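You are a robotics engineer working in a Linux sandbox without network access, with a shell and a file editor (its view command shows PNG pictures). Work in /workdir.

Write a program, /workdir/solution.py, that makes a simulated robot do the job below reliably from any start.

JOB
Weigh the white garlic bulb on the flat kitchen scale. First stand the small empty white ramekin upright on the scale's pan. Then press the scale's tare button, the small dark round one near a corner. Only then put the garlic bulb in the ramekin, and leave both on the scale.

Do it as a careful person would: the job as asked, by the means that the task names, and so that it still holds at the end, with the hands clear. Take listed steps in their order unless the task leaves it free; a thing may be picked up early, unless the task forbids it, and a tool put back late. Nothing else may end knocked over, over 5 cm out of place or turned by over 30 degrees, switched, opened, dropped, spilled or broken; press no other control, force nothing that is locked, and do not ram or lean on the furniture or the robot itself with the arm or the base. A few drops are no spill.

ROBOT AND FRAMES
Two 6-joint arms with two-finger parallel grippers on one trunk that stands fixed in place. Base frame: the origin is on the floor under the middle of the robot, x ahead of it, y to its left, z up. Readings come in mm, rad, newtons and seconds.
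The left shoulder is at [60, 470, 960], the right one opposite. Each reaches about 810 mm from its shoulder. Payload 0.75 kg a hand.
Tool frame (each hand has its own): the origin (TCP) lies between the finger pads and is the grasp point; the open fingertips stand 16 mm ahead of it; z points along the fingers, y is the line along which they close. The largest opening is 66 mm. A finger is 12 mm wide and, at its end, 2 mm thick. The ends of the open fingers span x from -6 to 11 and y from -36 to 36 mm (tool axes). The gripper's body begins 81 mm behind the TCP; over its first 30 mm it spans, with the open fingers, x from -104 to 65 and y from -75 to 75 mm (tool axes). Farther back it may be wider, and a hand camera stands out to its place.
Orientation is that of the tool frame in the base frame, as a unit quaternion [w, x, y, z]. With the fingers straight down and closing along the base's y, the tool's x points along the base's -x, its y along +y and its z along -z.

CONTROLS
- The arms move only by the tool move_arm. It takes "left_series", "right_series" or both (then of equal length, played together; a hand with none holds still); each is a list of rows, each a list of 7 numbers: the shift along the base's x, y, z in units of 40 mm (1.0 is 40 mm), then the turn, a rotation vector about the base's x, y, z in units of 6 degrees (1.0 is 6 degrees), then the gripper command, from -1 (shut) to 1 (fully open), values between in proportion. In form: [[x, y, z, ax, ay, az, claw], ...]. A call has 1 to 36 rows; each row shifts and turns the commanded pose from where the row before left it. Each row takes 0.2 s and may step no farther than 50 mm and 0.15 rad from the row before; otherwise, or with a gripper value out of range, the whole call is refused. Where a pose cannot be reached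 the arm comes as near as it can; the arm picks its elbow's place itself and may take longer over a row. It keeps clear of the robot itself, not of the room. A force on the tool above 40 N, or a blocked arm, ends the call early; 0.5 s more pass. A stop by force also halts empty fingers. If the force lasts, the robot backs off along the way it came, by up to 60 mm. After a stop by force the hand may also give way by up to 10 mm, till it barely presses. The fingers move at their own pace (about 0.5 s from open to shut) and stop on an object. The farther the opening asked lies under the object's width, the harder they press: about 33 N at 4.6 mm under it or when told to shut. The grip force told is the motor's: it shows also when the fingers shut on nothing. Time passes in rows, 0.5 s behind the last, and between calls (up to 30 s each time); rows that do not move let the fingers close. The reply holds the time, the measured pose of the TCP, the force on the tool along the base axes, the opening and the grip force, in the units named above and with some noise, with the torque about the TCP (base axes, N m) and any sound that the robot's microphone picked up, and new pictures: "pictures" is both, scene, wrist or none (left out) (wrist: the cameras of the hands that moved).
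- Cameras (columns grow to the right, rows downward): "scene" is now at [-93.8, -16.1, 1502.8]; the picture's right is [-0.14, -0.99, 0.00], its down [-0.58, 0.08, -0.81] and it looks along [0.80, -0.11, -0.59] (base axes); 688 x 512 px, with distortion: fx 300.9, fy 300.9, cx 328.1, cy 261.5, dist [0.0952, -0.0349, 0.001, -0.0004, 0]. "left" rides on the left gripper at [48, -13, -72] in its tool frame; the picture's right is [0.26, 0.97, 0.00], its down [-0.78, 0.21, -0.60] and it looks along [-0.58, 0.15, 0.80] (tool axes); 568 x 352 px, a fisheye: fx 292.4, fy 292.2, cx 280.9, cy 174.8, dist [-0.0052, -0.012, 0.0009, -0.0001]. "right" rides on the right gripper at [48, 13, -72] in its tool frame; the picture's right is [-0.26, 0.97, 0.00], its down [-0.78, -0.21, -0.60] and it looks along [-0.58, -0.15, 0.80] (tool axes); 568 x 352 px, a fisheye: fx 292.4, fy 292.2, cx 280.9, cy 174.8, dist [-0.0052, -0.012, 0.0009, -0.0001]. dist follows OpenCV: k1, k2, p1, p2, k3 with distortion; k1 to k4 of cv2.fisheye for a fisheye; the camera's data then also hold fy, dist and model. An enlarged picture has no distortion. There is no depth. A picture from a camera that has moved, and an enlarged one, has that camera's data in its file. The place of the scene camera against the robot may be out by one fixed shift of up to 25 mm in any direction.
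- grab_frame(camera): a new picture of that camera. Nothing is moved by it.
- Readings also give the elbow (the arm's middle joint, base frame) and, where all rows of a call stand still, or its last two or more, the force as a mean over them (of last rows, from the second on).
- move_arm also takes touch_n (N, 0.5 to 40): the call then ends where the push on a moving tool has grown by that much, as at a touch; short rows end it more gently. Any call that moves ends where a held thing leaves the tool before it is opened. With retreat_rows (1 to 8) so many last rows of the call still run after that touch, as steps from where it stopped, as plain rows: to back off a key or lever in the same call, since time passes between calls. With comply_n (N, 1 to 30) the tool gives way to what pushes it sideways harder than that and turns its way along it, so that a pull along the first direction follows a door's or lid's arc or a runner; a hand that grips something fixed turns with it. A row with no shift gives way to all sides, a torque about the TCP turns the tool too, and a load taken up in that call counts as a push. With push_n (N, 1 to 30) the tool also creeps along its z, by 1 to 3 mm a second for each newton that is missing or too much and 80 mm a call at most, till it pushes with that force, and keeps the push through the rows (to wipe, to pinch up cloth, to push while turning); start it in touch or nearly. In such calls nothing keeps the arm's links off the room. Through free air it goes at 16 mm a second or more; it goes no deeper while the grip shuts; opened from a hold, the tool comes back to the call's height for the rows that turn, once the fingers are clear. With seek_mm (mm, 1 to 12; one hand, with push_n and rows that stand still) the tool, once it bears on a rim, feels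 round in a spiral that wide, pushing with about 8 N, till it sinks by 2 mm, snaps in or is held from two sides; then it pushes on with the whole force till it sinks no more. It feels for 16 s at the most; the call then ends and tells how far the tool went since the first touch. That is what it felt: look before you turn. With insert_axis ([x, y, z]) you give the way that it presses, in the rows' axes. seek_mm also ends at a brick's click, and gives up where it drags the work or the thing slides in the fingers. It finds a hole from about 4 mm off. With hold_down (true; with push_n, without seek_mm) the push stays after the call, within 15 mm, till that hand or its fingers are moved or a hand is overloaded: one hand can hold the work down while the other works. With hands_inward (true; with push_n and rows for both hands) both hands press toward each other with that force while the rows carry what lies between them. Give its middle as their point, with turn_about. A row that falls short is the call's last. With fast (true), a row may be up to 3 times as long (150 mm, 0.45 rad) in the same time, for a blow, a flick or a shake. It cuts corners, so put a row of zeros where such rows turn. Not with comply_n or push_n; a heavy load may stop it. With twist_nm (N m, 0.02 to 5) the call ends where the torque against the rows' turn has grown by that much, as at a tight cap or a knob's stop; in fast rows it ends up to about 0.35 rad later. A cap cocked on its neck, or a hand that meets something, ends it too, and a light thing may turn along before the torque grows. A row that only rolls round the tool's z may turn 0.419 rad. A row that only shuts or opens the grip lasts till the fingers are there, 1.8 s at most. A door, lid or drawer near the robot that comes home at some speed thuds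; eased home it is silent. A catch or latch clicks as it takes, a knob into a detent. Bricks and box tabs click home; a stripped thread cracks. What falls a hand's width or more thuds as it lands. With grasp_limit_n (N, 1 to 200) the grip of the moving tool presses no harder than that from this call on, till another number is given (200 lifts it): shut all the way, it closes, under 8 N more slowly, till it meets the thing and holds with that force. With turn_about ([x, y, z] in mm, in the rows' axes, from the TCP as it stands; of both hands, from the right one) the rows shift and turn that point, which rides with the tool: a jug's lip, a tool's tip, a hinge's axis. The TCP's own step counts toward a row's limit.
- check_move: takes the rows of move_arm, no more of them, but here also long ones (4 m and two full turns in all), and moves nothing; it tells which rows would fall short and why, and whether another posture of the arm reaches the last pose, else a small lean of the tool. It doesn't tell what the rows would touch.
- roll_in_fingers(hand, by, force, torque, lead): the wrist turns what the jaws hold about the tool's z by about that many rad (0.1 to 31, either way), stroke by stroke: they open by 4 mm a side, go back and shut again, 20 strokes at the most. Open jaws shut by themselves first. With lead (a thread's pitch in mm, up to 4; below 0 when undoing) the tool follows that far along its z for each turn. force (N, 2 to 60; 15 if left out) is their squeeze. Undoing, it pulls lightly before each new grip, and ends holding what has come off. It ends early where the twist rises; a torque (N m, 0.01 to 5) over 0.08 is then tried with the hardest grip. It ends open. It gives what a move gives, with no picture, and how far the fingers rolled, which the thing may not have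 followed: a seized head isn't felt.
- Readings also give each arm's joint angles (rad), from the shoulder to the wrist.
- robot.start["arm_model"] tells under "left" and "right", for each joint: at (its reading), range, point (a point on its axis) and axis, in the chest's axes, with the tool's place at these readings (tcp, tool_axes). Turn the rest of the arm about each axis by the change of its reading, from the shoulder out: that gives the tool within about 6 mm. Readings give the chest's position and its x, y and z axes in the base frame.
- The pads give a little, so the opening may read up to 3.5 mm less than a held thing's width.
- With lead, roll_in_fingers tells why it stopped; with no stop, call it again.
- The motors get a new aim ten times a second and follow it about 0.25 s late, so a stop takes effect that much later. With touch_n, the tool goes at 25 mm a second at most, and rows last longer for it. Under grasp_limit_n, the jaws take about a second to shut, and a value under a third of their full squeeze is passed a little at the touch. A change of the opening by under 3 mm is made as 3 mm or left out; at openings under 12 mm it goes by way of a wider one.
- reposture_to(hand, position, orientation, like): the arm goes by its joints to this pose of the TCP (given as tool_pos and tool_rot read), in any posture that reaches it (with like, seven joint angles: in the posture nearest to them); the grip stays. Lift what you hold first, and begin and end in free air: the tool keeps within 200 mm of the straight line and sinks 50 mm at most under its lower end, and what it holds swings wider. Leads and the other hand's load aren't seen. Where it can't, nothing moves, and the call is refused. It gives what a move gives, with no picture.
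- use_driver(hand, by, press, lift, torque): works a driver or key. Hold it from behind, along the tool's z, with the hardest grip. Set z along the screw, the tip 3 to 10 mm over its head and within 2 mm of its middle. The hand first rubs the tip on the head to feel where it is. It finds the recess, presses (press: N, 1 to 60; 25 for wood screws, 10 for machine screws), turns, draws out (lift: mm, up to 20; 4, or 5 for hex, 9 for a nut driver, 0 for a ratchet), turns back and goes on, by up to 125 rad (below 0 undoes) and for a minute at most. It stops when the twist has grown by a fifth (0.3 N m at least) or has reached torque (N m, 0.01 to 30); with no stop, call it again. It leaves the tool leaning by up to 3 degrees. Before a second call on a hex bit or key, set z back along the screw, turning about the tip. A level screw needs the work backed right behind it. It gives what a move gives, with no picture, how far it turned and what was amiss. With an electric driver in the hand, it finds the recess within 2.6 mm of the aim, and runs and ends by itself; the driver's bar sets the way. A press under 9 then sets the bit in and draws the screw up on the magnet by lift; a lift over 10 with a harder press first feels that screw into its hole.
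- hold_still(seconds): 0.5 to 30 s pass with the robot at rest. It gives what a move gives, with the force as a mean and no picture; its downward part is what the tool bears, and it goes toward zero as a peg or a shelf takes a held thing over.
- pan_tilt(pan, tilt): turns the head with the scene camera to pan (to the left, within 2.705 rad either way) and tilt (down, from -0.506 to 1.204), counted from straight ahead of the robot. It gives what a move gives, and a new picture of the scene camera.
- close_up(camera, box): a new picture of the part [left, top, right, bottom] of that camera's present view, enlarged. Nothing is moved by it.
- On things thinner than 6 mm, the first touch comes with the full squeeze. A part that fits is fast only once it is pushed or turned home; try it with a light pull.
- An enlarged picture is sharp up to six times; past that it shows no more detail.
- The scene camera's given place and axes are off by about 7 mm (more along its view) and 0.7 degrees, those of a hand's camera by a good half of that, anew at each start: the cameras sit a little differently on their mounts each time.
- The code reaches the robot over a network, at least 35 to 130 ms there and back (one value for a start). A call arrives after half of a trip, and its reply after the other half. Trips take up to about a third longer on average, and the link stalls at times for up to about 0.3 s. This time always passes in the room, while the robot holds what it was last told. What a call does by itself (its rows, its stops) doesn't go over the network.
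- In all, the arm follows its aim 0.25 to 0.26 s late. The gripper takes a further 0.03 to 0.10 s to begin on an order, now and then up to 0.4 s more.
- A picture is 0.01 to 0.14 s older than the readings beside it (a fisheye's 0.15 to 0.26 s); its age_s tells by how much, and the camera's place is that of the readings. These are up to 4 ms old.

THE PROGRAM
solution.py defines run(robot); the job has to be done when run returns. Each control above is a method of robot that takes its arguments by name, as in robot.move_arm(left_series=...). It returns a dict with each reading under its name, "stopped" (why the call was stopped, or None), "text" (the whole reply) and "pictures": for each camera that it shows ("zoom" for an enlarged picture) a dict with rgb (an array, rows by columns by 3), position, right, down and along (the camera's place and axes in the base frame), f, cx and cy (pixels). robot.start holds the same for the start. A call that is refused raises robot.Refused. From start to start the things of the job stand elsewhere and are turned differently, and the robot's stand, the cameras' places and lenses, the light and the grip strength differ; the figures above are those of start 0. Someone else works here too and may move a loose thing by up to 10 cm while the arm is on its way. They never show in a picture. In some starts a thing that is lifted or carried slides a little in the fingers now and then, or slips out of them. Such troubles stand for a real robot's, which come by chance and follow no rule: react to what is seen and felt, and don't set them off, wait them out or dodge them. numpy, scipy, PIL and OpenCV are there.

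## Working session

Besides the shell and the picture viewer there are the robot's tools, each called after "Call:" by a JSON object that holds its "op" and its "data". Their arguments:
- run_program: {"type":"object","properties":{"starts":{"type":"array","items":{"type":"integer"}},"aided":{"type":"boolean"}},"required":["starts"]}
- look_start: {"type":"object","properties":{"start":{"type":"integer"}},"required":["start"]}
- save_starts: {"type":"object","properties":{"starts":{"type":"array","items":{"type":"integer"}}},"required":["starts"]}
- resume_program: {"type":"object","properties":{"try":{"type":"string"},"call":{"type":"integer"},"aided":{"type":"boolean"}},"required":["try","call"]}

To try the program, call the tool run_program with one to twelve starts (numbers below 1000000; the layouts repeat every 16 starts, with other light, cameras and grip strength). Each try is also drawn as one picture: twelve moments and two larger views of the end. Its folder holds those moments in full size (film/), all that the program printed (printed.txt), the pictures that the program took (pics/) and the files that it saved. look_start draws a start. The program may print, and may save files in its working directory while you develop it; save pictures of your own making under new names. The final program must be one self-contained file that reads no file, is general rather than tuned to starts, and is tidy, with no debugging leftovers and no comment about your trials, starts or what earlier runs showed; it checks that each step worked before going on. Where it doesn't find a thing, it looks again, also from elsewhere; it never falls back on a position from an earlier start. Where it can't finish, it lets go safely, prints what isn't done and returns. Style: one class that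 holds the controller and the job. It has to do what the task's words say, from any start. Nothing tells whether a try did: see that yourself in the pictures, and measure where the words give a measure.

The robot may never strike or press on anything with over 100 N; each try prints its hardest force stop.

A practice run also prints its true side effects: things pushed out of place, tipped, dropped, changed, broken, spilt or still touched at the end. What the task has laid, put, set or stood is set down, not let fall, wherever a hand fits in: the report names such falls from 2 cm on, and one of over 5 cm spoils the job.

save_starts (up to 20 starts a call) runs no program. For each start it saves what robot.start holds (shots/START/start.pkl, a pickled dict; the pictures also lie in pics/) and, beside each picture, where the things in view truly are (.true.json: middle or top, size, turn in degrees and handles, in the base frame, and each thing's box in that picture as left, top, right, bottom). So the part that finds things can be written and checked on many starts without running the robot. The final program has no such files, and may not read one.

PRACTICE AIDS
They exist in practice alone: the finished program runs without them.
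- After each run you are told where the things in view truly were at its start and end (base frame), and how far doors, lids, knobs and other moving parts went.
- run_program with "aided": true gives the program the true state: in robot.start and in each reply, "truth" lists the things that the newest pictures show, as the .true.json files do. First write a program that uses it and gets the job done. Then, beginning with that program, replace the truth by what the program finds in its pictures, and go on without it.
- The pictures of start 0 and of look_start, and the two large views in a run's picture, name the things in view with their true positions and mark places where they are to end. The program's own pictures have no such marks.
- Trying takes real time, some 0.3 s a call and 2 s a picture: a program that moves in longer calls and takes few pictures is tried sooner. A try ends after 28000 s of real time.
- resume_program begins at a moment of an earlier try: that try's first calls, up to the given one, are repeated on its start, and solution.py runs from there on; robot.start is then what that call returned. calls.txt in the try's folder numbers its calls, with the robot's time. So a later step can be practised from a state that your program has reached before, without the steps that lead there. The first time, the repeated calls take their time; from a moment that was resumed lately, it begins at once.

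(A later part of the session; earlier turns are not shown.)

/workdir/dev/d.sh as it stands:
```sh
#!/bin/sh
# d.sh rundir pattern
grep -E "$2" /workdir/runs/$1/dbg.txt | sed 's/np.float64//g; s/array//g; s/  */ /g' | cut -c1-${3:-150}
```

```bash
cd /workdir; dev/d.sh 009_start32 'mv|PRESSED|TRUTH|PICKED|ink' | grep -v -E 'z 1[01][0-9][0-9]' | cut -c1-110; dev/d.sh 009_start32 fit | tail -7
```

```text
15 mv r d [ 8.8 11.1 -33. ] err [-2.2 -1. -1.4] F [0.5, -2.5, 4.5] w 38.0 z 980.8
17 mv r d [ 10.5 8.7 -23.5] err [-1. 1. -0.3] F [-15.7, -14.9, -3.3] w 38.0 z 957.0
19 mv r d [ 9.1 6. -21.5] err [-0.8 -0.1 -0.8] F [-16.6, -15.5, -1.9] w 38.0 z 934.7
21 PICKED [-21.4 2.5 8.8] 4.6 26.7
22 mv r d [-0. 0. 23.1] err [-0.3 0.6 -5. ] F [-3.4, -3.1, -10.0] w 4.6 z 952.7
23 mv r d [-84.5 -0.1 4.8] err [ 0.4 -2.4 0. ] F [14.6, 17.8, -1.1] w 4.6 z 957.5
24 mv r d [ -0.4 2.4 -13. ] err [-0.3 -0.8 5.1] F [1.6, 2.6, 4.7] w 4.6 z 949.6
27 PRESSED True dz 6.6 moved [-0.4 -0.1 -7.5] F [1.5, 3.2, 4.3] t 27.9
28 TRUTH at release [('ramekin', [418.0, -43.0, 935.0]), ('garlic bulb', [396.0, -165.0, 926.0])]
43 mv l d [ 4.3 -14.5 -24.2] err [-1.8 2.7 2.3] F [-0.2, 0.4, 4.6] w 38.0 z 995.9
45 mv l d [ 15.8 -15.5 -34. ] err [-0.6 0. -0.2] F [-11.7, 17.8, -1.4] w 38.0 z 961.7
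47 mv l d [ 3.2 -4.6 -17.1] err [-1.1 -0.2 -0. ] F [-11.1, 15.0, -0.2] w 38.0 z 944.6
49 PICKED [-22.3 5.1 17.4] 6.1 27.1
50 mv l d [ 0. 0. 22.] err [-0.3 1.5 -2.6] F [-3.5, 5.4, -8.6] w 6.1 z 964.6
51 mv l d [ 38.9 146.4 23. ] err [-0.1 -3.7 -0.6] F [12.8, -15.1, 0.2] w 6.1 z 987.0
52 mv l d [ 0.1 3.7 -15.4] err [-0.4 2.2 2.6] F [12.8, -15.6, -2.0] w 6.1 z 974.2
54 PRESSED True dz 7.5 moved [ 0.1 1.1 -4.1] F [11.1, -13.1, -1.0] t 56.1
55 TRUTH at release [('ramekin', [442.0, 121.0, 953.0]), ('garlic bulb', [396.0, -165.0, 926.0])]
68 mv l d [ 12.2 -4.6 -32.7] err [-1.8 -0.3 -0.1] F [2.0, -1.7, 6.2] w 0.0 z 982.5
70 mv l d [ 8.8 0.5 -19.1] err [ 1.1 1.2 -0.1] F [-1.6, 0.0, 4.9] w 0.0 z 963.3
72 mv l d [ 6.7 -3.3 -16.2] err [-1.7 1.1 -2.7] F [-0.2, 0.0, 5.5] w 0.0 z 944.4
73 PRESSED True dz 2.1 moved [ 0.5 -0.1 -3.2] F [2.1, -2.9, 7.8] t 73.5
80 ink 28.0
87 mv r d [ 6.3 5.2 -38.5] err [-0.9 -0.1 -0.2] F [2.6, 0.9, 7.2] w 65.5 z 977.4
89 mv r d [ 8.4 2.1 -28.6] err [-1.8 -1.9 0.3] F [1.5, 2.4, 6.8] w 65.5 z 949.1
91 mv r d [ 7.5 3. -22.9] err [ 0.2 0.9 -0.8] F [0.8, 2.4, 6.2] w 65.5 z 925.4
93 PICKED [-26.1 5.1 11.3] 55.1 15.7
94 mv r d [ 0. 0. 24.2] err [-0.1 -0.1 -1.5] F [-0.8, 0.9, -9.0] w 55.1 z 946.7
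95 mv r d [ 3.5 133.2 1.5] err [ 2.1 -2.4 -3. ] F [-13.5, -16.8, -4.6] w 54.5 z 945.2
96 mv r d [ -2.1 2.4 -10. ] err [0.2 1.4 0.8] F [2.5, 3.1, 6.3] w 54.5 z 936.0
97 PRESSED True dz 6.1 moved [-0.9 0.1 -3.7] F [3.1, 3.5, 4.7] t 97.6
98 TRUTH at release [('ramekin', [442.0, 122.0, 941.0]), ('garlic bulb', [398.0, -28.0, 934.0])]
105 ink 28.5
107 ink 28.5
114 mv l d [ 2.8 -10.3 -28.2] err [-0.8 2.7 2.4] F [1.8, -2.4, 5.9] w 65.8 z 986.9
116 mv l d [ 7.3 -11.4 -30.1] err [-0.1 1.2 -1.3] F [-11.7, 17.2, -2.4] w 65.8 z 955.5
118 mv l d [ 6. -7.3 -21.4] err [-1.4 0.6 -0.3] F [-12.9, 16.4, -2.3] w 65.8 z 933.8
120 PICKED [-22.9 8.3 19.1] 55.1 15.7
121 mv l d [ 0. 0. 22.5] err [-0.3 0.5 -4.8] F [0.9, -0.2, -7.9] w 55.1 z 951.3
127 mv l d [ 1.4 -0.1 -14.3] err [-0.8 -0.9 3.5] F [4.8, -2.9, 5.4] w 54.5 z 992.5
129 mv l d [ 1.3 1.7 -12.6] err [-0.9 -0.9 0.9] F [2.8, -2.6, 6.5] w 54.5 z 980.8
131 PRESSED True dz 4.5 moved [-0.1 0.1 -5.4] F [2.1, -3.3, 6.0] t 130.3
132 TRUTH at release [('ramekin', [442.0, 122.0, 941.0]), ('garlic bulb', [443.0, 119.0, 971.0])]
139 ink 41.5
115 fit garlic hand [388.8 -25.7 907.7] d[ 3.5 -0.3 -3.3] lean[0. 0.] 0.59
117 fit garlic hand [392.1 -24.7 905.7] d[ 3.3 1. -2. ] lean[0. 0.] 0.55
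124 fit ramekin hand [429.2 117.7 923.7] d[-1.2 -9.1 -0. ] lean[-2.8 2.5] 0.48
126 fit ramekin hand [432.8 117.3 923.7] d[ 3.7 -0.4 0. ] lean[-5.8 -0.5] 0.57
128 fit ramekin hand [432.8 117.6 923.7] d[-0. 0.3 0. ] lean[-6.4 0.2] 0.55
138 fit ramekin head [449.7 113.7 904.5] d[ 1.8 -0.3 -0. ] lean[-2.1 0.7] 0.66
140 fit garlic head [448. 119.2 911.8] d[-1.8 5.2 -0. ] lean[ 0. -0.] 0.76
```

```bash
cd /workdir; cat dev/part1.py
```

```text
"""Weighs a garlic bulb: ramekin onto the scale, tare, garlic into the ramekin.

Things are found by laying their outlines over the sharp edges of a picture. The head camera tells
how far the job has got; a hand's camera guides each grasp and press. Lengths are in mm. The pose of
a thing is [x, y, z, lean about x, lean about y, yaw] of the middle of its foot.
"""
from types import SimpleNamespace

import cv2
import numpy as np
from scipy.spatial.transform import Rotation

UP = np.array([0., 0., 1.])

RIM_RADIUS, RIM_INSIDE, RIM_HEIGHT, FLOOR_HEIGHT = 44.7, 39., 46., 7.3
GARLIC_AXES, GARLIC_MIDDLE = np.array([27.2, 27.2, 23.]), 17.5
SCALE_HALF, SCALE_HEIGHT = np.array([110., 85.]), 18.
PAN = np.array([-18., 0., SCALE_HEIGHT])
BUTTON, BUTTON_RADIUS = np.array([86., 55., 21.]), 8.7
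DISPLAY = np.array([87., 0., SCALE_HEIGHT])


# ---------------------------------------------------------------- geometry

def length(v):
    return np.linalg.norm(v, axis=-1)


def unit(v):
    return v / length(v)[..., None]


def turned(rotation_vector):
    return Rotation.from_rotvec(rotation_vector).as_matrix()


def turn_between(a, b):
    return Rotation.from_matrix(b @ a.T).as_rotvec()


def pose_at(point, yaw=0.):
    return np.r_[point[:3], 0., 0., yaw]


def above(pose, height):
    """The point so high on a thing's own axis."""
    return pose[:3] + height * turned(pose[3:] * [1, 1, 0])[:, 2]


def on_scale(scale, point):
    """The place in the room of a point given in the scale's own axes."""
    return scale[:3] + point @ turned(scale[5] * UP).T


def from_scale(scale, point):
    return (point - scale[:3]) @ turned(scale[5] * UP)


def lattice(*axes):
    return np.stack(np.meshgrid(*axes, indexing='ij'), -1).reshape(-1, len(axes)).astype(float)


def span(half, step):
    return np.arange(-(half // step), half // step + 1) * step


# ---------------------------------------------------------------- outlines
# An outline gives the points and tangents of a thing's edges as seen from an eye in its own axes.

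def arc(radius, z, count, half=np.pi, middle=0.):
    a = middle + half * ((np.arange(count) + .5) / count * 2 - 1)
    return (np.stack([radius * np.cos(a), radius * np.sin(a), z + 0 * a], -1),
            np.stack([-np.sin(a), np.cos(a), 0 * a], -1))


def line(a, b, count):
    a, b = np.array(a, float), np.array(b, float)
    return a + (b - a) * ((np.arange(count) + .5) / count)[:, None], np.tile(unit(b - a), (count, 1))


def join(parts):
    return tuple(np.concatenate(part) for part in zip(*parts))


def ramekin_outline(eye):
    parts = [arc(RIM_RADIUS, RIM_HEIGHT, 44, 2.2, np.pi), arc(RIM_INSIDE, RIM_HEIGHT, 40, 1.9)]
    for (points, tangents), inner in ((arc(41.2, 1., 24, 1.15), False),
                                      (arc(RIM_INSIDE, FLOOR_HEIGHT, 36), True)):
        through_rim = points + (eye - points) * (RIM_HEIGHT - points[:, 2:]) / (eye[2] - points[:, 2:])
        radius = length(through_rim[:, :2])
        shown = radius < RIM_INSIDE - 2 if inner else radius > RIM_RADIUS + 2
        parts.append((points[shown], tangents[shown]))
    return join(parts)


def garlic_outline(eye):
    middle = GARLIC_MIDDLE * UP
    sight = (eye - middle) / GARLIC_AXES
    distance = max(length(sight), 1.1)
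    across = unit(np.cross(sight, [0, 1, 0]))
    axes = np.array([across, np.cross(unit(sight), across), unit(sight)])
    points, tangents = arc(np.sqrt(1 - distance ** -2), 1 / distance, 64)
    return middle + points @ axes * GARLIC_AXES, unit(tangents @ axes * GARLIC_AXES)


def button_outline(eye):
    points, tangents = arc(BUTTON_RADIUS, 0., 24)
    points[:, 2] = np.where(points[:, :2] @ eye[:2] > 0, -2.5, 0)
    return points, tangents


def scale_outline(eye):
    (x, y), z, bend = SCALE_HALF, SCALE_HEIGHT, 20.
    points, tangents = button_outline(eye - BUTTON)
    parts = [(points + BUTTON, tangents)]
    for a, b in lattice((1, -1), (1, -1)):
        points, tangents = arc(bend, z, 4, np.pi / 4, np.arctan2(b, a))
        parts.append((points + [a * (x - bend), b * (y - bend), 0], tangents))
    for s in (1, -1):
        parts += [line([bend - x, s * y, z], [x - bend, s * y, z], 22),
                  line([s * x, bend - y, z], [s * x, y - bend, z], 16),
                  line(DISPLAY + [12 * s, -30, 0], DISPLAY + [12 * s, 30, 0], 10),
                  line(DISPLAY + [-12, 30 * s, 0], DISPLAY + [12, 30 * s, 0], 5)]
    return join(parts)


def finger_corners(width, side, depth):
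    """The corners of one finger's end, and of its section so far behind it, in the tool's axes."""
    corners = np.array([[10.5, 0, 16], [0, 0, 16], [-0.2 * depth, 0, 16 - depth],
                        [10.5 + 0.14 * depth, 0.8 + 0.6 * depth, 16 - depth], [10.5, 0.8, 16]])
    return (corners + [0, width / 2, 0]) * [1, side, 1]


def fingers_shape(width):
    parts = []
    for side in (1, -1):
        c = finger_corners(width, side, 16)
        parts += [line(c[0], c[1], 10), line(c[1], c[2], 14), line(c[4], c[3], 14)]
    return SimpleNamespace(outline=lambda eye: join(parts), round=False, slacks=(1., .4, .2), lean=0., height=0.)


# slacks: how far an edge may lie off the outline, from the first pass of a fit to the last.
# enough: the least score that counts as seen. The pads' point `pad` (tool axes) is laid on the
# thing at `pinch` (radius, height), with the fingers `opening` apart; closed on it they are `widths` apart.
RAMEKIN = SimpleNamespace(name='ramekin', outline=ramekin_outline, round=True, slacks=(2., 1., .6), lean=.04,
                          enough=.38, radius=45., height=RIM_HEIGHT, pinch=(41., 33.),
                          pad=np.array([4., 0., 6.]), opening=38., widths=(.8, 12.), squeeze=200.)
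GARLIC = SimpleNamespace(name='garlic', outline=garlic_outline, round=True, slacks=(2., 1.3), lean=0.,
                         enough=.38, radius=28., height=51., pinch=(0., GARLIC_MIDDLE),
                         pad=np.array([4.5, 0., 10.]), opening=66., widths=(40., 61.), squeeze=18.)
TARE = SimpleNamespace(name='tare button', outline=button_outline, round=True, slacks=(1.5, .7, .4), lean=0.,
                       enough=.55, height=0., pinch=(0., 0.), pad=np.array([9., 0., 16.]), opening=0.)
SCALE = SimpleNamespace(name='scale', outline=scale_outline, round=False, slacks=(4., 2., 1.), lean=0.,
                        enough=.4, height=BUTTON[2])


# ---------------------------------------------------------------- pictures

def blur(image, sigma):
    return cv2.GaussianBlur(image, (0, 0), sigma)


def gradients(image, sigma):
    image = blur(image, sigma)
    return cv2.Sobel(image, cv2.CV_32F, 1, 0, scale=1 / 8), cv2.Sobel(image, cv2.CV_32F, 0, 1, scale=1 / 8)


def make_view(picture, point, detail=2.):
    """An undistorted picture with its sharp edges; shadows and blurred reflections are left out.

    It is shrunk to at most `detail` pixels a mm at the point, which calms the grain.
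    An edge's direction is kept as a doubled angle, so that light on dark counts like dark on light.
    """
    size = min(detail * (point[:3] - picture['position']) @ picture['along'] / picture['f'], 1.)
    rgb = cv2.resize(picture['rgb'].astype(np.float32) / 255, None, fx=size, fy=size, interpolation=cv2.INTER_AREA)
    lab = cv2.cvtColor(rgb, cv2.COLOR_RGB2LAB)
    weighted = lab * np.float32([1, 1.5, 1.5])
    (gx, gy), (wx, wy) = gradients(weighted, .9), gradients(weighted, 3.)
    fine, wide = np.sqrt((gx * gx + gy * gy).sum(2)), np.sqrt((wx * wx + wy * wy).sum(2))
    noise = np.percentile(fine, 25) + .05
    sharp = np.maximum(fine - wide - .7 * noise, 0) ** 2
    strength = sharp / (sharp + (1.5 * noise) ** 2)
    edges = np.dstack([(gx * gx - gy * gy).sum(2), 2 * (gx * gy).sum(2)])
    edges *= (strength / (fine ** 2 + 1e-9))[..., None]
    return SimpleNamespace(
        eye=np.array(picture['position'], float), f=picture['f'] * size,
        axes=np.array([picture['right'], picture['down'], picture['along']], float),
        centre=(np.array([picture['cx'], picture['cy']]) + .5) * size - .5, lab=lab, edges=edges,
        open=np.ones(fine.shape, np.float32))


def project(view, points):
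    seen = (points - view.eye) @ view.axes.T
    return view.centre + view.f * seen[..., :2] / np.maximum(seen[..., 2:], 1.)


def unproject(view, pixels, z):
    rays = np.c_[(pixels - view.centre) / view.f, np.ones(len(pixels))] @ view.axes
    return view.eye + rays * (z - view.eye[2]) / np.minimum(rays[:, 2:], -.05)


def pixels_per_mm(view, point):
    return view.f / max((point[:3] - view.eye) @ view.axes[2], 20.)


def sample(image, pixels):
    values = cv2.remap(image, pixels.reshape(-1, *pixels.shape[-2:]).astype(np.float32), None, cv2.INTER_LINEAR)
    return values.reshape(pixels.shape[:-1] + image.shape[2:])


def hide(view, points, all_else=False):
    """Blanks out what a convex thing with these corners covers in the view, or all else."""
    hull = cv2.convexHull(np.clip(project(view, points), -9000, 9000).astype(np.int32))
    cover = cv2.fillConvexPoly(np.full(view.open.shape, all_else, np.uint8), hull, int(not all_else))
    hidden = cv2.polylines(cover, [hull], True, 1, 8) > 0
    view.edges[hidden] = 0
    view.open[hidden] = 0


def attitudes(view, shape, poses):
    """Rotations for the poses; a round thing always turns the same side to the eye."""
    towards = view.eye[:2] - poses[:, :2]
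    yaw = np.arctan2(towards[:, 1], towards[:, 0]) if shape.round else poses[:, 5]
    return turned(poses[:, 3:] * [1, 1, 0]) @ turned(yaw[:, None] * UP)


def outline_at(view, shape, pose):
    attitude = attitudes(view, shape, pose[None])[0]
    return pose[:3] + shape.outline((view.eye - pose[:3]) @ attitude)[0] @ attitude.T


def scorer(view, shape, about, slack):
    """A function telling for poses near `about` what share of the outline lies along edges."""
    sigma = max(slack * pixels_per_mm(view, about), .5)
    field = blur(view.edges, sigma) * np.float32(np.hypot(1, sigma / 1.2))
    eye = (view.eye - about[:3]) @ attitudes(view, shape, about[None])[0]
    points, tangents = (part.astype(np.float32) for part in shape.outline(eye))

    def score(poses):
        if len(poses) > 4000:
            return np.concatenate([score(part) for part in np.array_split(poses, len(poses) // 4000 + 1)])
        into_view = (view.axes @ attitudes(view, shape, poses)).transpose(0, 2, 1).astype(np.float32)
        p = points @ into_view + ((poses[:, None, :3] - view.eye) @ view.axes.T).astype(np.float32)
        t = tangents @ into_view
        flat = p[..., :2] / np.maximum(p[..., 2:], 1)
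        tx, ty = np.moveaxis(t[..., :2] - flat * t[..., 2:], -1, 0)
        edge = sample(field, view.centre + view.f * flat)
        along = (edge[..., 0] * (ty * ty - tx * tx) - 2 * edge[..., 1] * tx * ty) / (tx * tx + ty * ty + 1e-9)
        return np.minimum(along, 1).mean(1)
    return score


def best_poses(view, shape, poses, slack, count, apart):
    scores = scorer(view, shape, np.median(poses, axis=0), slack)(poses)
    best = []
    for _ in range(count):
        best.append(poses[scores.argmax()])
        scores[length(poses[:, :3] - best[-1][:3]) < apart] = -1
    return best


def refine(view, shape, pose, depth):
    """Improves a pose by the cross-entropy method; `depth` is its doubt along the line of sight."""
    random = np.random.default_rng(0)
    shift = shape.slacks[0]
    spread = np.diag([shift, shift, shift if depth else 0, shape.lean, shape.lean, .04 * (shape is SCALE)])
    sight = np.r_[unit(pose[:3] + shape.height / 2 * UP - view.eye), 0, 0, 0] * depth
    covariance = spread ** 2 + np.outer(sight, sight)
    for slack in shape.slacks:
        score = scorer(view, shape, pose, slack)
        for _ in range(5):
            steps = random.standard_normal((300, 6)) @ np.linalg.cholesky(covariance + 1e-12 * np.eye(6)).T
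            best = steps[np.argsort(-score(pose + steps))[:25]]
            pose, covariance = pose + best.mean(0), best.T @ best / len(best)
        covariance *= 2
    shown = sample(view.open, project(view, outline_at(view, shape, pose))).mean()
    return pose, score(pose[None])[0] / max(shown, .45)


def right_colour(view, shape, pose):
    """The garlic and the ramekin must be white, the button darker than what is round it."""
    pixels = project(view, outline_at(view, shape, pose))
    inside, outside = (pixels.mean(0) + k * (pixels - pixels.mean(0)) for k in (.7, 1.4))
    shown = sample(view.open, inside) > .9
    if not shown.any():
        return False
    light, *tint = np.median(sample(view.lab, inside)[shown], axis=0)
    if shape is TARE:
        return light < .75 * np.percentile(sample(view.lab, outside)[:, 0], 75)
    return np.hypot(*tint) < 22 and light > .55 * np.percentile(view.lab[..., 0], 70)


def fit(view, shape, poses, depth):
    """The best pose of a shape near the given poses and its score, or None if it is not there."""
    found = [refine(view, shape, pose, depth) for pose in best_poses(view, shape, poses, shape.slacks[0], 3, 7)]
    found = [(pose, score) for pose, score in found if score > shape.enough and right_colour(view, shape, pose)]
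    return max(found, key=lambda item: item[1], default=None)


def poses_round(pose, sideways, upward, step=2.5):
    shifts = lattice(span(sideways, step), span(sideways, step), span(upward, 2 * step))
    return pose + np.pad(shifts, ((0, 0), (0, 3)))


def scale_guesses(view, table):
    """Poses of the scale that put its button on one of the dark spots in the view."""
    size = BUTTON_RADIUS * pixels_per_mm(view, unproject(view, view.centre[None], table)[0])
    light = view.lab[..., 0]
    dark = blur(light, 1.3 * size) - blur(light, .6 * size)
    rows, columns = np.nonzero(dark == cv2.dilate(dark, np.ones((15, 15))))
    spots = np.c_[columns, rows][np.argsort(-dark[rows, columns])[:60]]
    poses = []
    for rise, yaw in lattice(span(20, 20), np.radians(np.arange(0, 360, 3))):
        buttons = unproject(view, spots, table + rise + BUTTON[2])
        poses.append(np.c_[buttons - turned(yaw * UP) @ BUTTON, np.tile([0, 0, yaw], (len(spots), 1))])
    return np.concatenate(poses)
```

```bash
cd /workdir; cat dev/part2.py | head -520
```

```text
def merit(view, shape, pose, score):
    """A garlic's plain outline fits much else, so it must also stand alone and show shading."""
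    if shape is not GARLIC:
        return score
    pixels = project(view, outline_at(view, shape, pose))
    rings = pixels.mean(0) + np.array([.2, .4, .6, .75, 1.25, 1.35, 1.45])[:, None, None] * (pixels - pixels.mean(0))
    dark, light = np.percentile(sample(view.lab[..., 0], rings[:4]), [3, 80])
    return score - sample(length(view.edges), rings[4:]).mean() - .2 * (dark > .93 * light)


def hide_thing(view, shape, pose, mirrored=False):
    points = outline_at(view, shape, pose)
    if mirrored:
        points = np.r_[points, points * [1, 1, -1] + 2 * pose[2] * UP]
    hide(view, points)


def table_top(view, scale):
    """A mask of the table: the hull of the large smooth patches that are about as grey as the scale."""
    lab = blur(view.lab, 1.5)
    grey = np.median(sample(lab, project(view, on_scale(scale, lattice(span(90, 15), span(70, 14), [18])))), axis=0)
    smooth = (lab[..., 0] > .5 * grey[0]) & (length(lab[..., 1:] - grey[1:]) < 11) & (blur(length(view.edges), 1) < .3)
    smooth = cv2.morphologyEx(smooth.astype(np.uint8), cv2.MORPH_OPEN, np.ones((15, 15)))
    _, labels, stats, _ = cv2.connectedComponentsWithStats(smooth, connectivity=4)
    areas = np.r_[0, stats[1:, cv2.CC_STAT_AREA]]
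    patches = np.argwhere(areas[labels] >= .15 * areas.max())
    return cv2.fillConvexPoly(np.zeros_like(smooth), cv2.convexHull(patches[:, ::-1].astype(np.int32)), 1)


def over_scale(scale, points, margin=0.):
    return (np.abs(from_scale(scale, points[..., :3])[..., :2]) < SCALE_HALF + margin).all(-1)


def resting(scale, poses):
    """The poses, put down on the scale or on the table under it."""
    poses = poses.copy()
    poses[:, 2] = scale[2] + SCALE_HEIGHT * over_scale(scale, poses)
    return poses


def ink_width(view, scale):
    """How wide the writing on the scale's display is, in the half that the ramekin does not hide."""
    along = span(28, .5)
    points = on_scale(scale, DISPLAY + lattice(np.arange(0, 8, .5), along, [0]))
    light = sample(view.lab[..., 0], project(view, points)).reshape(-1, len(along))
    inked = along[(light < .72 * np.percentile(light, 80)).sum(0) > 2]
    return np.ptp(inked) if len(inked) else 0.


# ---------------------------------------------------------------- arms

OPEN = 66.
WRIST_BACK, EASY_STRETCH, FULL_STRETCH = 200., 572., 594.
PLAY = np.radians([.08, 1., .35, .1, .2, .2])
NOT_WORTH_TURNING = np.radians([.06, .25, .4, .4, .4, .4])
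PARKING = (np.array([330., 450., 1150.]), np.array([200., 650., 1180.]))
GAZES = ((450., -30.), (450., 270.), (450., -330.), (700., 0.))
HAND_BOX = [60, 0, 508, 240]
CLEARANCE = 22.
ZERO_INK = (15., 35.)


def make_arm(start, hand):
    """An arm's kinematics. `lead` is how far each joint's command runs ahead of it through its friction."""
    model, chest, axes = start['arm_model'][hand], start['chest position'], np.array(start['chest axes'])
    joints = [k for k, (low, high) in enumerate(model['range']) if high > low]
    points = chest + np.array(model['point'])[joints] @ axes
    return SimpleNamespace(
        joints=joints, at=np.array(model['at'])[joints], points=points, shoulder=points[1],
        axes=unit(np.array(model['axis'])[joints]) @ axes, tcp=chest + np.array(model['tcp']) @ axes,
        attitude=Rotation.from_matrix((np.array(model['tool_axes']) @ axes).T).as_matrix(),
        lead=np.zeros(len(joints)), opening=OPEN, eye_error=None, parked=None)


def forward(arm, angles):
    """The tool's place, attitude and Jacobian at these joint angles."""
    rotation, shift, axes, points = np.eye(3), np.zeros(3), [], []
    for axis, point, angle in zip(arm.axes, arm.points, angles - arm.at):
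        axes.append(rotation @ axis)
        points.append(rotation @ point + shift)
        turn = turned(axes[-1] * angle)
        rotation, shift = turn @ rotation, turn @ (shift - points[-1]) + points[-1]
    tcp = rotation @ arm.tcp + shift
    return tcp, rotation @ arm.attitude, np.c_[np.cross(axes, tcp - np.array(points)), axes].T


def inverse(arm, point, attitude, angles):
    """Joint angles near the given ones for this pose, drawn in if the arm would be overstretched."""
    wrist = point - WRIST_BACK * attitude[:, 2] - arm.shoulder
    point = point - unit(wrist) * max(length(wrist) - FULL_STRETCH, 0)
    for _ in range(20):
        tcp, rotation, jacobian = forward(arm, angles)
        step = np.linalg.lstsq(jacobian, np.r_[point - tcp, turn_between(rotation, attitude)], rcond=None)[0]
        angles = angles + np.clip(step, -.1, .1)
        if np.abs(step).max() < 1e-5:
            break
    return angles


def stretch(arm, point, attitude):
    return length(point - WRIST_BACK * attitude[:, 2] - arm.shoulder)


def leaning(yaw, tilt):
    """Fingers down, leaning by `tilt` towards the bearing `yaw`, and closing level."""
    return turned(yaw * UP) @ turned([0, np.pi - tilt, 0])


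def grasp_point(shape, pose, attitude, side):
    radius, height = shape.pinch
    return above(pose, height) + side * radius * attitude[:, 1] - attitude @ shape.pad


def hand_points(opening):
    """Points on the outside of the fingers, the gripper's body and its camera, in the tool's axes."""
    fingers = [finger_corners(opening, side, depth)[2:4] for side in (1, -1) for depth in (0, 15, 30, 45, 60)]
    return np.concatenate(fingers + [lattice((-30, 30), span(75, 37.5), [-81]),
                                     lattice((-104, 65), span(30, 30), [-81, -111]),
                                     lattice((38, 60), span(25, 25), [-62])])


def post_gaps(points, posts):
    """How far each point is from each upright post (x, y, radius, top), sideways and upward."""
    return length(points[:, None, :2] - posts[:, :2]) - posts[:, 2], points[:, None, 2] - posts[:, 3]


def best_stance(arm, shape, pose, tilt, side, posts):
    """The cost and attitude of the best way to hold a thing at this pose, clear of the posts."""
    bearing = np.arctan2(*(pose[:2] - arm.shoulder[:2])[::-1])
    posts = posts[(length(posts[:, :2] - pose[:2]) < 260) & (posts[:, 3] > pose[2] + 4)]
    points = hand_points(shape.opening)
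    best = (np.inf, None)
    for swing in np.radians(span(75, 15)):
        attitude = leaning(bearing + swing, tilt)
        tcp = grasp_point(shape, pose, attitude, side)
        reach = stretch(arm, tcp + CLEARANCE * UP, attitude)
        if 250 < reach < EASY_STRETCH:
            gap = np.maximum(*post_gaps(tcp + points @ attitude.T, posts)).min(initial=99)
            cost = max(25 - gap, 0) ** 2 / 10 + 40 * tilt ** 2 + 4 * swing ** 2 + max(reach - 540, 0) / 8
            best = min(best, (cost, attitude), key=lambda item: item[0])
    return best


def carrying_path(load, start, goal, first, last, table, posts):
    """Tool poses that take a held thing from start to above goal, no higher than the things between ask."""
    shares = np.linspace(0, 1, int(length(goal[:2] - start[:2]) / 20) + 2)[:, None]
    places = (start[:3] + shares * (goal[:3] - start[:3])) * [1, 1, 0]
    turns = turned(shares * turn_between(first, last)) @ first
    tools = np.array([grasp_point(load.shape, pose_at(place), turn, load.side) for place, turn in zip(places, turns)])
    needs = []
    for place, tool, turn in zip(places, tools, turns):
        beside, over = post_gaps(np.r_[[place], tool + hand_points(load.shape.opening) @ turn.T], posts)
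        beside[0] -= load.shape.radius
        needs.append(np.max(-over[beside < 12], initial=table))
    needs[0], needs[-1] = max(needs[0], start[2]), max(needs[-1], goal[2])
    tools[:, 2] += (np.array(needs) - 1.2 * length(places[:, None] - places)).max(1) + CLEARANCE
    return list(zip(tools, turns))


# ---------------------------------------------------------------- the job

class GarlicWeigher:
    """Looks, does the next step that is still open, and looks again until the job is seen to be done.

    A step that goes wrong raises RuntimeError; the hand then lets go and the next look decides.
    """

    def __init__(self, robot):
        self.robot = robot
        self.state = dict(robot.start)
        self.arms = {hand: make_arm(robot.start, hand) for hand in ('left', 'right')}
        self.head = robot.start['pictures']['scene']
        self.gaze = None
        self.table = float(robot.start['chest position'][2]) - 60.
        self.scene = None
        self.busy = None
        self.load = None
        self.presses, self.tared = 0, False
        self.open_step = 'finding the things'

    # ------------------------------------------------------------ moving

    def tool(self, hand):
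        w, x, y, z = self.state[hand + '_tool_rot']
        return np.array(self.state[hand + '_tool_pos'], float), Rotation.from_quat([x, y, z, w]).as_matrix()

    def width(self, hand):
        return self.state[hand + '_width']

    def send(self, hand, rows, **options):
        claw = 2 * self.arms[hand].opening / OPEN - 1
        for first in range(0, len(rows), 36):
            series = [[*map(float, row), float(claw)] for row in rows[first:first + 36]]
            self.state.update(self.robot.move_arm(**{hand + '_series': series}, **options))
            if self.state['stopped']:
                self.arms[hand].lead[:] = 0
                raise RuntimeError(f"the {hand} arm was stopped: {self.state['stopped']}")

    def set_fingers(self, hand, opening, **options):
        self.arms[hand].opening = float(np.clip(opening, 0, OPEN))
        self.send(hand, np.zeros((1, 6)), **options)

    def move(self, hand, *path, step=25.):
        """Goes straight from pose to pose. A joint that turns round is first led through its friction."""
        arm = self.arms[hand]
        arm.parked = None
        point, attitude = self.tool(hand)
        angles = inverse(arm, point, attitude, np.array(self.state[hand + '_joint angles'])[arm.joints])
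        aim, rows = forward(arm, angles + arm.lead), []
        for goal, goal_attitude in path:
            shift, turn = goal - point, turn_between(attitude, goal_attitude)
            count = int(max(length(shift) / step, length(turn) / .1)) + 1
            for share in np.arange(1, count + 1) / count:
                change = inverse(arm, point + share * shift, turned(share * turn) @ attitude, angles) - angles
                turns = (change * arm.lead > 0) | (np.abs(change) > NOT_WORTH_TURNING)
                angles, arm.lead = angles + change * turns, np.where(turns, np.sign(change) * PLAY, arm.lead)
                last, aim = aim, forward(arm, angles + arm.lead)
                row = np.r_[(aim[0] - last[0]) / 40, np.degrees(turn_between(last[1], aim[1])) / 6]
                parts = int(max(length(row[:3]) / 1.2, length(row[3:]) / 1.4)) + 1
                rows += [row / parts] * parts
            point, attitude = goal, goal_attitude
        self.send(hand, rows)

    def settle(self, hand, point, attitude, tolerance=1.):
        """Moves to a pose and corrects until the readings show the tool there, best along the closing line."""
        missing = np.inf
        for _ in range(4):
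            self.move(hand, (point, attitude), step=12.)
            here, attitude = self.tool(hand)
            before, missing = missing, length((point - here) @ attitude / [3.5, 1.8, 3.5])
            if missing < tolerance:
                return
            if missing > max(.8 * before, 2.) and here[2] > point[2] + 6:
                raise RuntimeError(f'something is in the way of the {hand} hand')

    def press_down(self, hand, height, force):
        """Lowers the tool until it bears on something; tells whether that was at about the expected height."""
        for _ in range(3):
            self.send(hand, np.zeros((2, 6)), push_n=force, insert_axis=[0, 0, -1])
            if self.tool(hand)[0][2] < height + 8:
                break
        self.arms[hand].lead[1:3] = PLAY[1:3]
        return abs(self.tool(hand)[0][2] - height) < 14

    def back_off(self, hand, distance=90.):
        point, attitude = self.tool(hand)
        self.move(hand, (point - distance * attitude[:, 2], attitude), step=15.)

    def park(self, place=0):
        for hand, arm in self.arms.items():
            if arm.parked != place:
                point, attitude = self.tool(hand)
                goal = PARKING[place] * [1, np.sign(arm.shoulder[1]), 1]
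                risen = point + .3 * (goal - point) + .5 * (goal[2] - point[2]) * UP
                self.move(hand, (risen, attitude), (goal, leaning(0., 0.)), step=40.)
                arm.parked = place
        self.busy = None

    # ------------------------------------------------------------ looking with the head

    def turn_head(self, gaze):
        if gaze != self.gaze:
            x, y, z = np.r_[gaze, self.table] - self.head['position']
            reply = self.robot.pan_tilt(pan=float(np.arctan2(y, x)), tilt=float(np.arctan2(-z, np.hypot(x, y))))
            self.head, self.gaze = reply['pictures']['scene'], gaze

    def head_view(self, point, half, detail=2.):
        """An enlarged picture that shows `half` mm to each side of the point."""
        head = self.head
        x, y, depth = np.array([head['right'], head['down'], head['along']]) @ (point[:3] - head['position'])
        size = np.array(head['rgb'].shape[1::-1])
        reach = np.minimum(half * head['f'] / depth * size / size[0], size / 2)
        middle = np.clip([head['cx'], head['cy']] + head['f'] * np.array([x, y]) / depth, reach, size - reach)
        box = [int(edge) for edge in np.r_[middle - reach, middle + reach]]
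        return make_view(self.robot.close_up(camera='scene', box=box)['pictures']['zoom'], point, detail)

    def find_scale(self, overview):
        for guess in best_poses(overview, SCALE, scale_guesses(overview, self.table), 3., 3, 40):
            pose, score = refine(self.head_view(guess, 190), SCALE, guess, 15.)
            if score > SCALE.enough:
                return pose
        return None

    def find_loose(self, overview, shape, scene):
        """The ramekin, or the garlic outside it: the likeliest places in the overview, checked from close up."""
        def without_ramekin(view):
            if shape is GARLIC:
                hide_thing(view, RAMEKIN, scene.ramekin)
            return view

        pixels = np.argwhere(table_top(overview, scene.scale)[::3, ::3])[:, ::-1] * 3
        places = resting(scene.scale, np.pad(unproject(overview, pixels, self.table), ((0, 0), (0, 3))))
        guesses = best_poses(without_ramekin(overview), shape, places, 2.5, 16 if shape is GARLIC else 4, 30)
        guesses = [refine(overview, shape, guess, 0.) for guess in guesses]
        guesses = [guess for guess in guesses if right_colour(overview, shape, guess[0])]
        for guess, _ in sorted(guesses, key=lambda guess: -merit(overview, shape, *guess))[:3]:
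            view = without_ramekin(self.head_view(above(guess, 20), 130))
            found = fit(view, shape, resting(scene.scale, poses_round(pose_at(guess), 22, 0)), 0.)
            if found and merit(view, shape, *found) > shape.enough - .03:
                return found[0]
        return None

    def find_in_ramekin(self, scene):
        floor = pose_at(above(scene.ramekin, FLOOR_HEIGHT))
        view = self.head_view(floor, 110)
        for height in (RIM_HEIGHT, RIM_HEIGHT - 7):
            hide(view, scene.ramekin[:3] + arc(RIM_INSIDE, height, 30)[0], all_else=True)
        found = fit(view, GARLIC, poses_round(floor, 12, 0), 0.)
        return found[0] if found else None

    def survey(self):
        """Finds the scale, the ramekin and the garlic, from other sides and with the arms elsewhere if need be."""
        scene = SimpleNamespace(scale=None, ramekin=None, garlic=None, filled=False, views=[])
        for place, gaze in [(place, gaze) for place in range(len(PARKING)) for gaze in GAZES]:
            self.park(place)
            self.turn_head(gaze)
            overview = self.head_view(np.r_[gaze, self.table], 420)
            if scene.scale is None:
                scene.scale = self.find_scale(overview)
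            if scene.scale is None:
                continue
            self.table = scene.scale[2]
            scene.views.append((overview, table_top(overview, scene.scale)))
            if scene.ramekin is None:
                scene.ramekin = self.find_loose(overview, RAMEKIN, scene)
            if scene.ramekin is None:
                continue
            if self.tared and not self.shows_zero(scene.scale):
                scene.garlic = self.find_in_ramekin(scene)
                scene.filled = scene.garlic is not None
            if scene.garlic is None:
                scene.garlic = self.find_loose(overview, GARLIC, scene)
            if scene.garlic is not None:
                scene.clutter = self.find_clutter(scene)
                self.turn_head(GAZES[0])
                return scene
        missing = next(name for name in ('scale', 'ramekin', 'garlic') if getattr(scene, name) is None)
        raise LookupError(f'the {missing} is nowhere to be seen')

    def find_clutter(self, scene):
        """Posts for whatever else shows edges on the table."""
        points = []
        for view, top in scene.views:
            for shape in (SCALE, RAMEKIN, GARLIC):
                hide_thing(view, shape, getattr(scene, shape.name), mirrored=True)
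            busy = (blur(length(view.edges), 1) > .45) & (cv2.erode(top, np.ones((15, 15))) > 0)
            points.append(unproject(view, np.argwhere(busy)[:, ::-1], self.table + 25)[:, :2])
        points = np.unique(np.round(np.concatenate(points) / 8), axis=0) * 8
        return np.c_[points, np.tile([3., self.table + 60], (len(points), 1))]

    def posts(self, *leave_out):
        """Everything on the table as upright posts (x, y, radius, top)."""
        scene = self.scene
        slab = on_scale(scene.scale, lattice(span(90, 22.5), span(65, 21.6), [SCALE.height]))
        posts = [scene.clutter, np.insert(slab, 2, 20., axis=1)]
        for shape in (RAMEKIN, GARLIC):
            if not any(shape is other for other in leave_out):
                x, y, z = getattr(scene, shape.name)[:3]
                posts.append([[x, y, shape.radius, z + shape.height]])
        return np.concatenate(posts)

    def shows_zero(self, scale):
        view = self.head_view(on_scale(scale, DISPLAY), 110, detail=3.)
        return ZERO_INK[0] < ink_width(view, scale) < ZERO_INK[1]

    # ------------------------------------------------------------ looking with a hand

    def hand_picture(self, hand):
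        return self.robot.close_up(camera=hand, box=HAND_BOX)['pictures']['zoom']

    def calibrate(self, hand):
        """Measures how the hand's camera sits on its mount, by where it sees the open fingertips."""
        point, attitude = self.tool(hand)
        view = make_view(self.hand_picture(hand), point, detail=5.)
        view.eye, view.axes = (view.eye - point) @ attitude, view.axes @ attitude
        fingers = fingers_shape(self.width(hand))
        shifts = np.pad(lattice(*[span(16, 2)] * 3), ((0, 0), (0, 3)))
        shift, score = refine(view, fingers, best_poses(view, fingers, shifts, 1.5, 1, 1)[0], 1.)
        if score > .55:
            self.arms[hand].eye_error = shift[:3]

    def hand_view(self, hand, point):
        """The hand camera's view with the fingers blanked out."""
        tcp, attitude = self.tool(hand)
        view = make_view(self.hand_picture(hand), point)
        view.eye -= attitude @ self.arms[hand].eye_error
        for side in (1, -1):
            hide(view, tcp + finger_corners(self.width(hand), side, 65) @ attitude.T)
        return view

    def look(self, hand, shape, pose, sideways, upward):
        found = fit(self.hand_view(hand, pose), shape, poses_round(pose, sideways, upward), 3.)
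        if found is None:
            raise RuntimeError(f'the {hand} hand does not see the {shape.name}')
        return found[0]

    # ------------------------------------------------------------ steps

    def plan(self, shape, *poses, into=None):
        """The cheapest hand, side and attitudes that serve at these poses, or None.

        A thing is set down leaning as it was picked up, but the fingers enter the ramekin as upright as they can.
        """
        posts = [self.posts(shape), self.posts(shape, into)]
        tilts = np.radians(np.arange(0, 31, 5))
        best = SimpleNamespace(cost=np.inf)
        for hand, arm in self.arms.items():
            for side in (1, -1) if shape.pinch[0] else (1,):
                choices = [[best_stance(arm, shape, pose, tilt, side, near) for tilt in tilts]
                           for pose, near in zip(poses, posts)]
                if into:
                    upright = next((choice for choice in choices[1] if choice[1] is not None), choices[1][0])
                    choices[1] = [upright] * len(tilts)
                for stances in list(zip(*choices))[2:]:
                    costs, attitudes_ = zip(*stances)
                    if sum(costs) < best.cost:
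                        best = SimpleNamespace(cost=sum(costs), hand=hand, side=side, attitudes=attitudes_)
        return best if best.cost < np.inf else None

    def free_spots(self, shape):
        """Bare places on the table for a thing, those first that suit both arms and have room."""
        view, top = self.scene.views[0]
        spots = lattice(np.arange(200, 650, 10), span(400, 10), [self.table])
        border = project(view, spots[:, None] + arc(shape.radius + 30, 0., 12)[0])
        spots = spots[sample(top, border).all(1)]
        room = post_gaps(spots, self.posts(shape))[0].min(1) - shape.radius
        far = np.max([length(spots - arm.shoulder) for arm in self.arms.values()], axis=0)
        order = np.argsort(far - np.minimum(room, 45))
        return [pose_at(spot) for spot in spots[order][room[order] > 25][:60:3]]

    def hover(self, plan, shape, pose):
        """Brings a hand above a thing; returns its pose as that hand sees it and the shift from the head's."""
        hand, attitude = plan.hand, plan.attitudes[0]
        arm, self.busy = self.arms[hand], hand
        arm.opening = OPEN if arm.eye_error is None else shape.opening
        for back in (130., 105., 155.):
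            self.move(hand, (grasp_point(shape, pose, attitude, plan.side) - back * attitude[:, 2], attitude), step=40.)
            if arm.eye_error is None:
                self.calibrate(hand)
            if arm.eye_error is not None:
                break
        else:
            raise RuntimeError(f'the {hand} camera does not see its fingertips')
        self.set_fingers(hand, shape.opening, grasp_limit_n=200)
        seen = self.look(hand, shape, pose_at(pose), 50, 35)
        if shape is not TARE:
            again = fit(self.head_view(pose, 150), shape, poses_round(pose, 55, 0), 0.)
            pose = pose if again is None else again[0]
        return seen, seen[:3] - pose[:3]

    def close_in(self, plan, shape, pose, *backs):
        """Nears a thing along the fingers and looks at it anew from each of these distances."""
        hand, attitude = plan.hand, plan.attitudes[0]
        for back in backs:
            point = grasp_point(shape, pose, attitude, plan.side)
            self.move(hand, (point - back * attitude[:, 2], attitude), step=12.)
            before, pose = pose, self.look(hand, shape, pose, 15, 10)
            if length(pose[:3] - before[:3]) > 9 + back / 8:
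                raise RuntimeError(f'the {shape.name} has moved')
        return pose

    def check_hold(self):
        low, high = self.load.shape.widths
        if not low < self.width(self.busy) < high:
            name, self.load = self.load.shape.name, None
            raise RuntimeError(f'the {name} is not in the fingers')

    def pick_up(self, plan, shape, start):
        hand, attitude = plan.hand, plan.attitudes[0]
        pose, shift = self.hover(plan, shape, start)
        pose = self.close_in(plan, shape, pose, 80., 48., 22.)
        shift[2] = pose[2] - start[2]
        self.settle(hand, grasp_point(shape, pose, attitude, plan.side), attitude)
        self.set_fingers(hand, 0, grasp_limit_n=shape.squeeze)
        self.send(hand, np.zeros((3, 6)))
        self.load = SimpleNamespace(shape=shape, side=plan.side, shift=shift, origin=pose, attitude=attitude)
        self.check_hold()

    def holding_at(self, pose, attitude):
        return grasp_point(self.load.shape, pose, attitude, self.load.side)

    def carry(self, goal, attitude):
        """Takes the held thing to above a goal that is given as the hand sees it."""
        hand, load = self.busy, self.load
        tcp, now = self.tool(hand)
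        posts = self.posts(load.shape) + np.insert(load.shift, 2, 0)
        start = tcp - self.holding_at(np.zeros(6), now)
        path = carrying_path(load, start, goal, now, attitude, self.table + load.shift[2], posts)
        self.settle(hand, *path[0], tolerance=2.)
        self.check_hold()
        self.move(hand, *path[1:])
        self.check_hold()

    def set_down(self, goal, attitude):
        point = self.holding_at(goal, attitude)
        self.move(self.busy, (point + 9 * UP, attitude), step=8.)
        self.check_hold()
        if not self.press_down(self.busy, point[2], 2.):
            raise RuntimeError(f'the {self.load.shape.name} was not borne at the height of its place')
        self.release(self.load.shape.opening)

    def release(self, opening):
        self.load = None
        self.set_fingers(self.busy, opening)
        self.back_off(self.busy)

    def put_in_ramekin(self, attitude):
        """Centres the fingers in the ramekin, lowers the garlic as far as they fit, and opens just a little."""
        hand = self.busy
        ramekin = pose_at(self.scene.ramekin[:3] + self.load.shift)
        for lift, doubt in ((CLEARANCE, 30), (6, 8), (-8, 4)):
            self.move(hand, (self.holding_at(pose_at(above(ramekin, RIM_HEIGHT) + lift * UP), attitude), attitude), step=8.)
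            self.check_hold()
            tcp, now = self.tool(hand)
            view = self.hand_view(hand, ramekin)
            hide(view, tcp + now @ GARLIC.pad + 1.15 * GARLIC_AXES * unit(lattice(*[(-2, -1, 1, 2)] * 3)))
            found = fit(view, RAMEKIN, poses_round(ramekin, doubt, 0), 0.)
            if found is not None:
```

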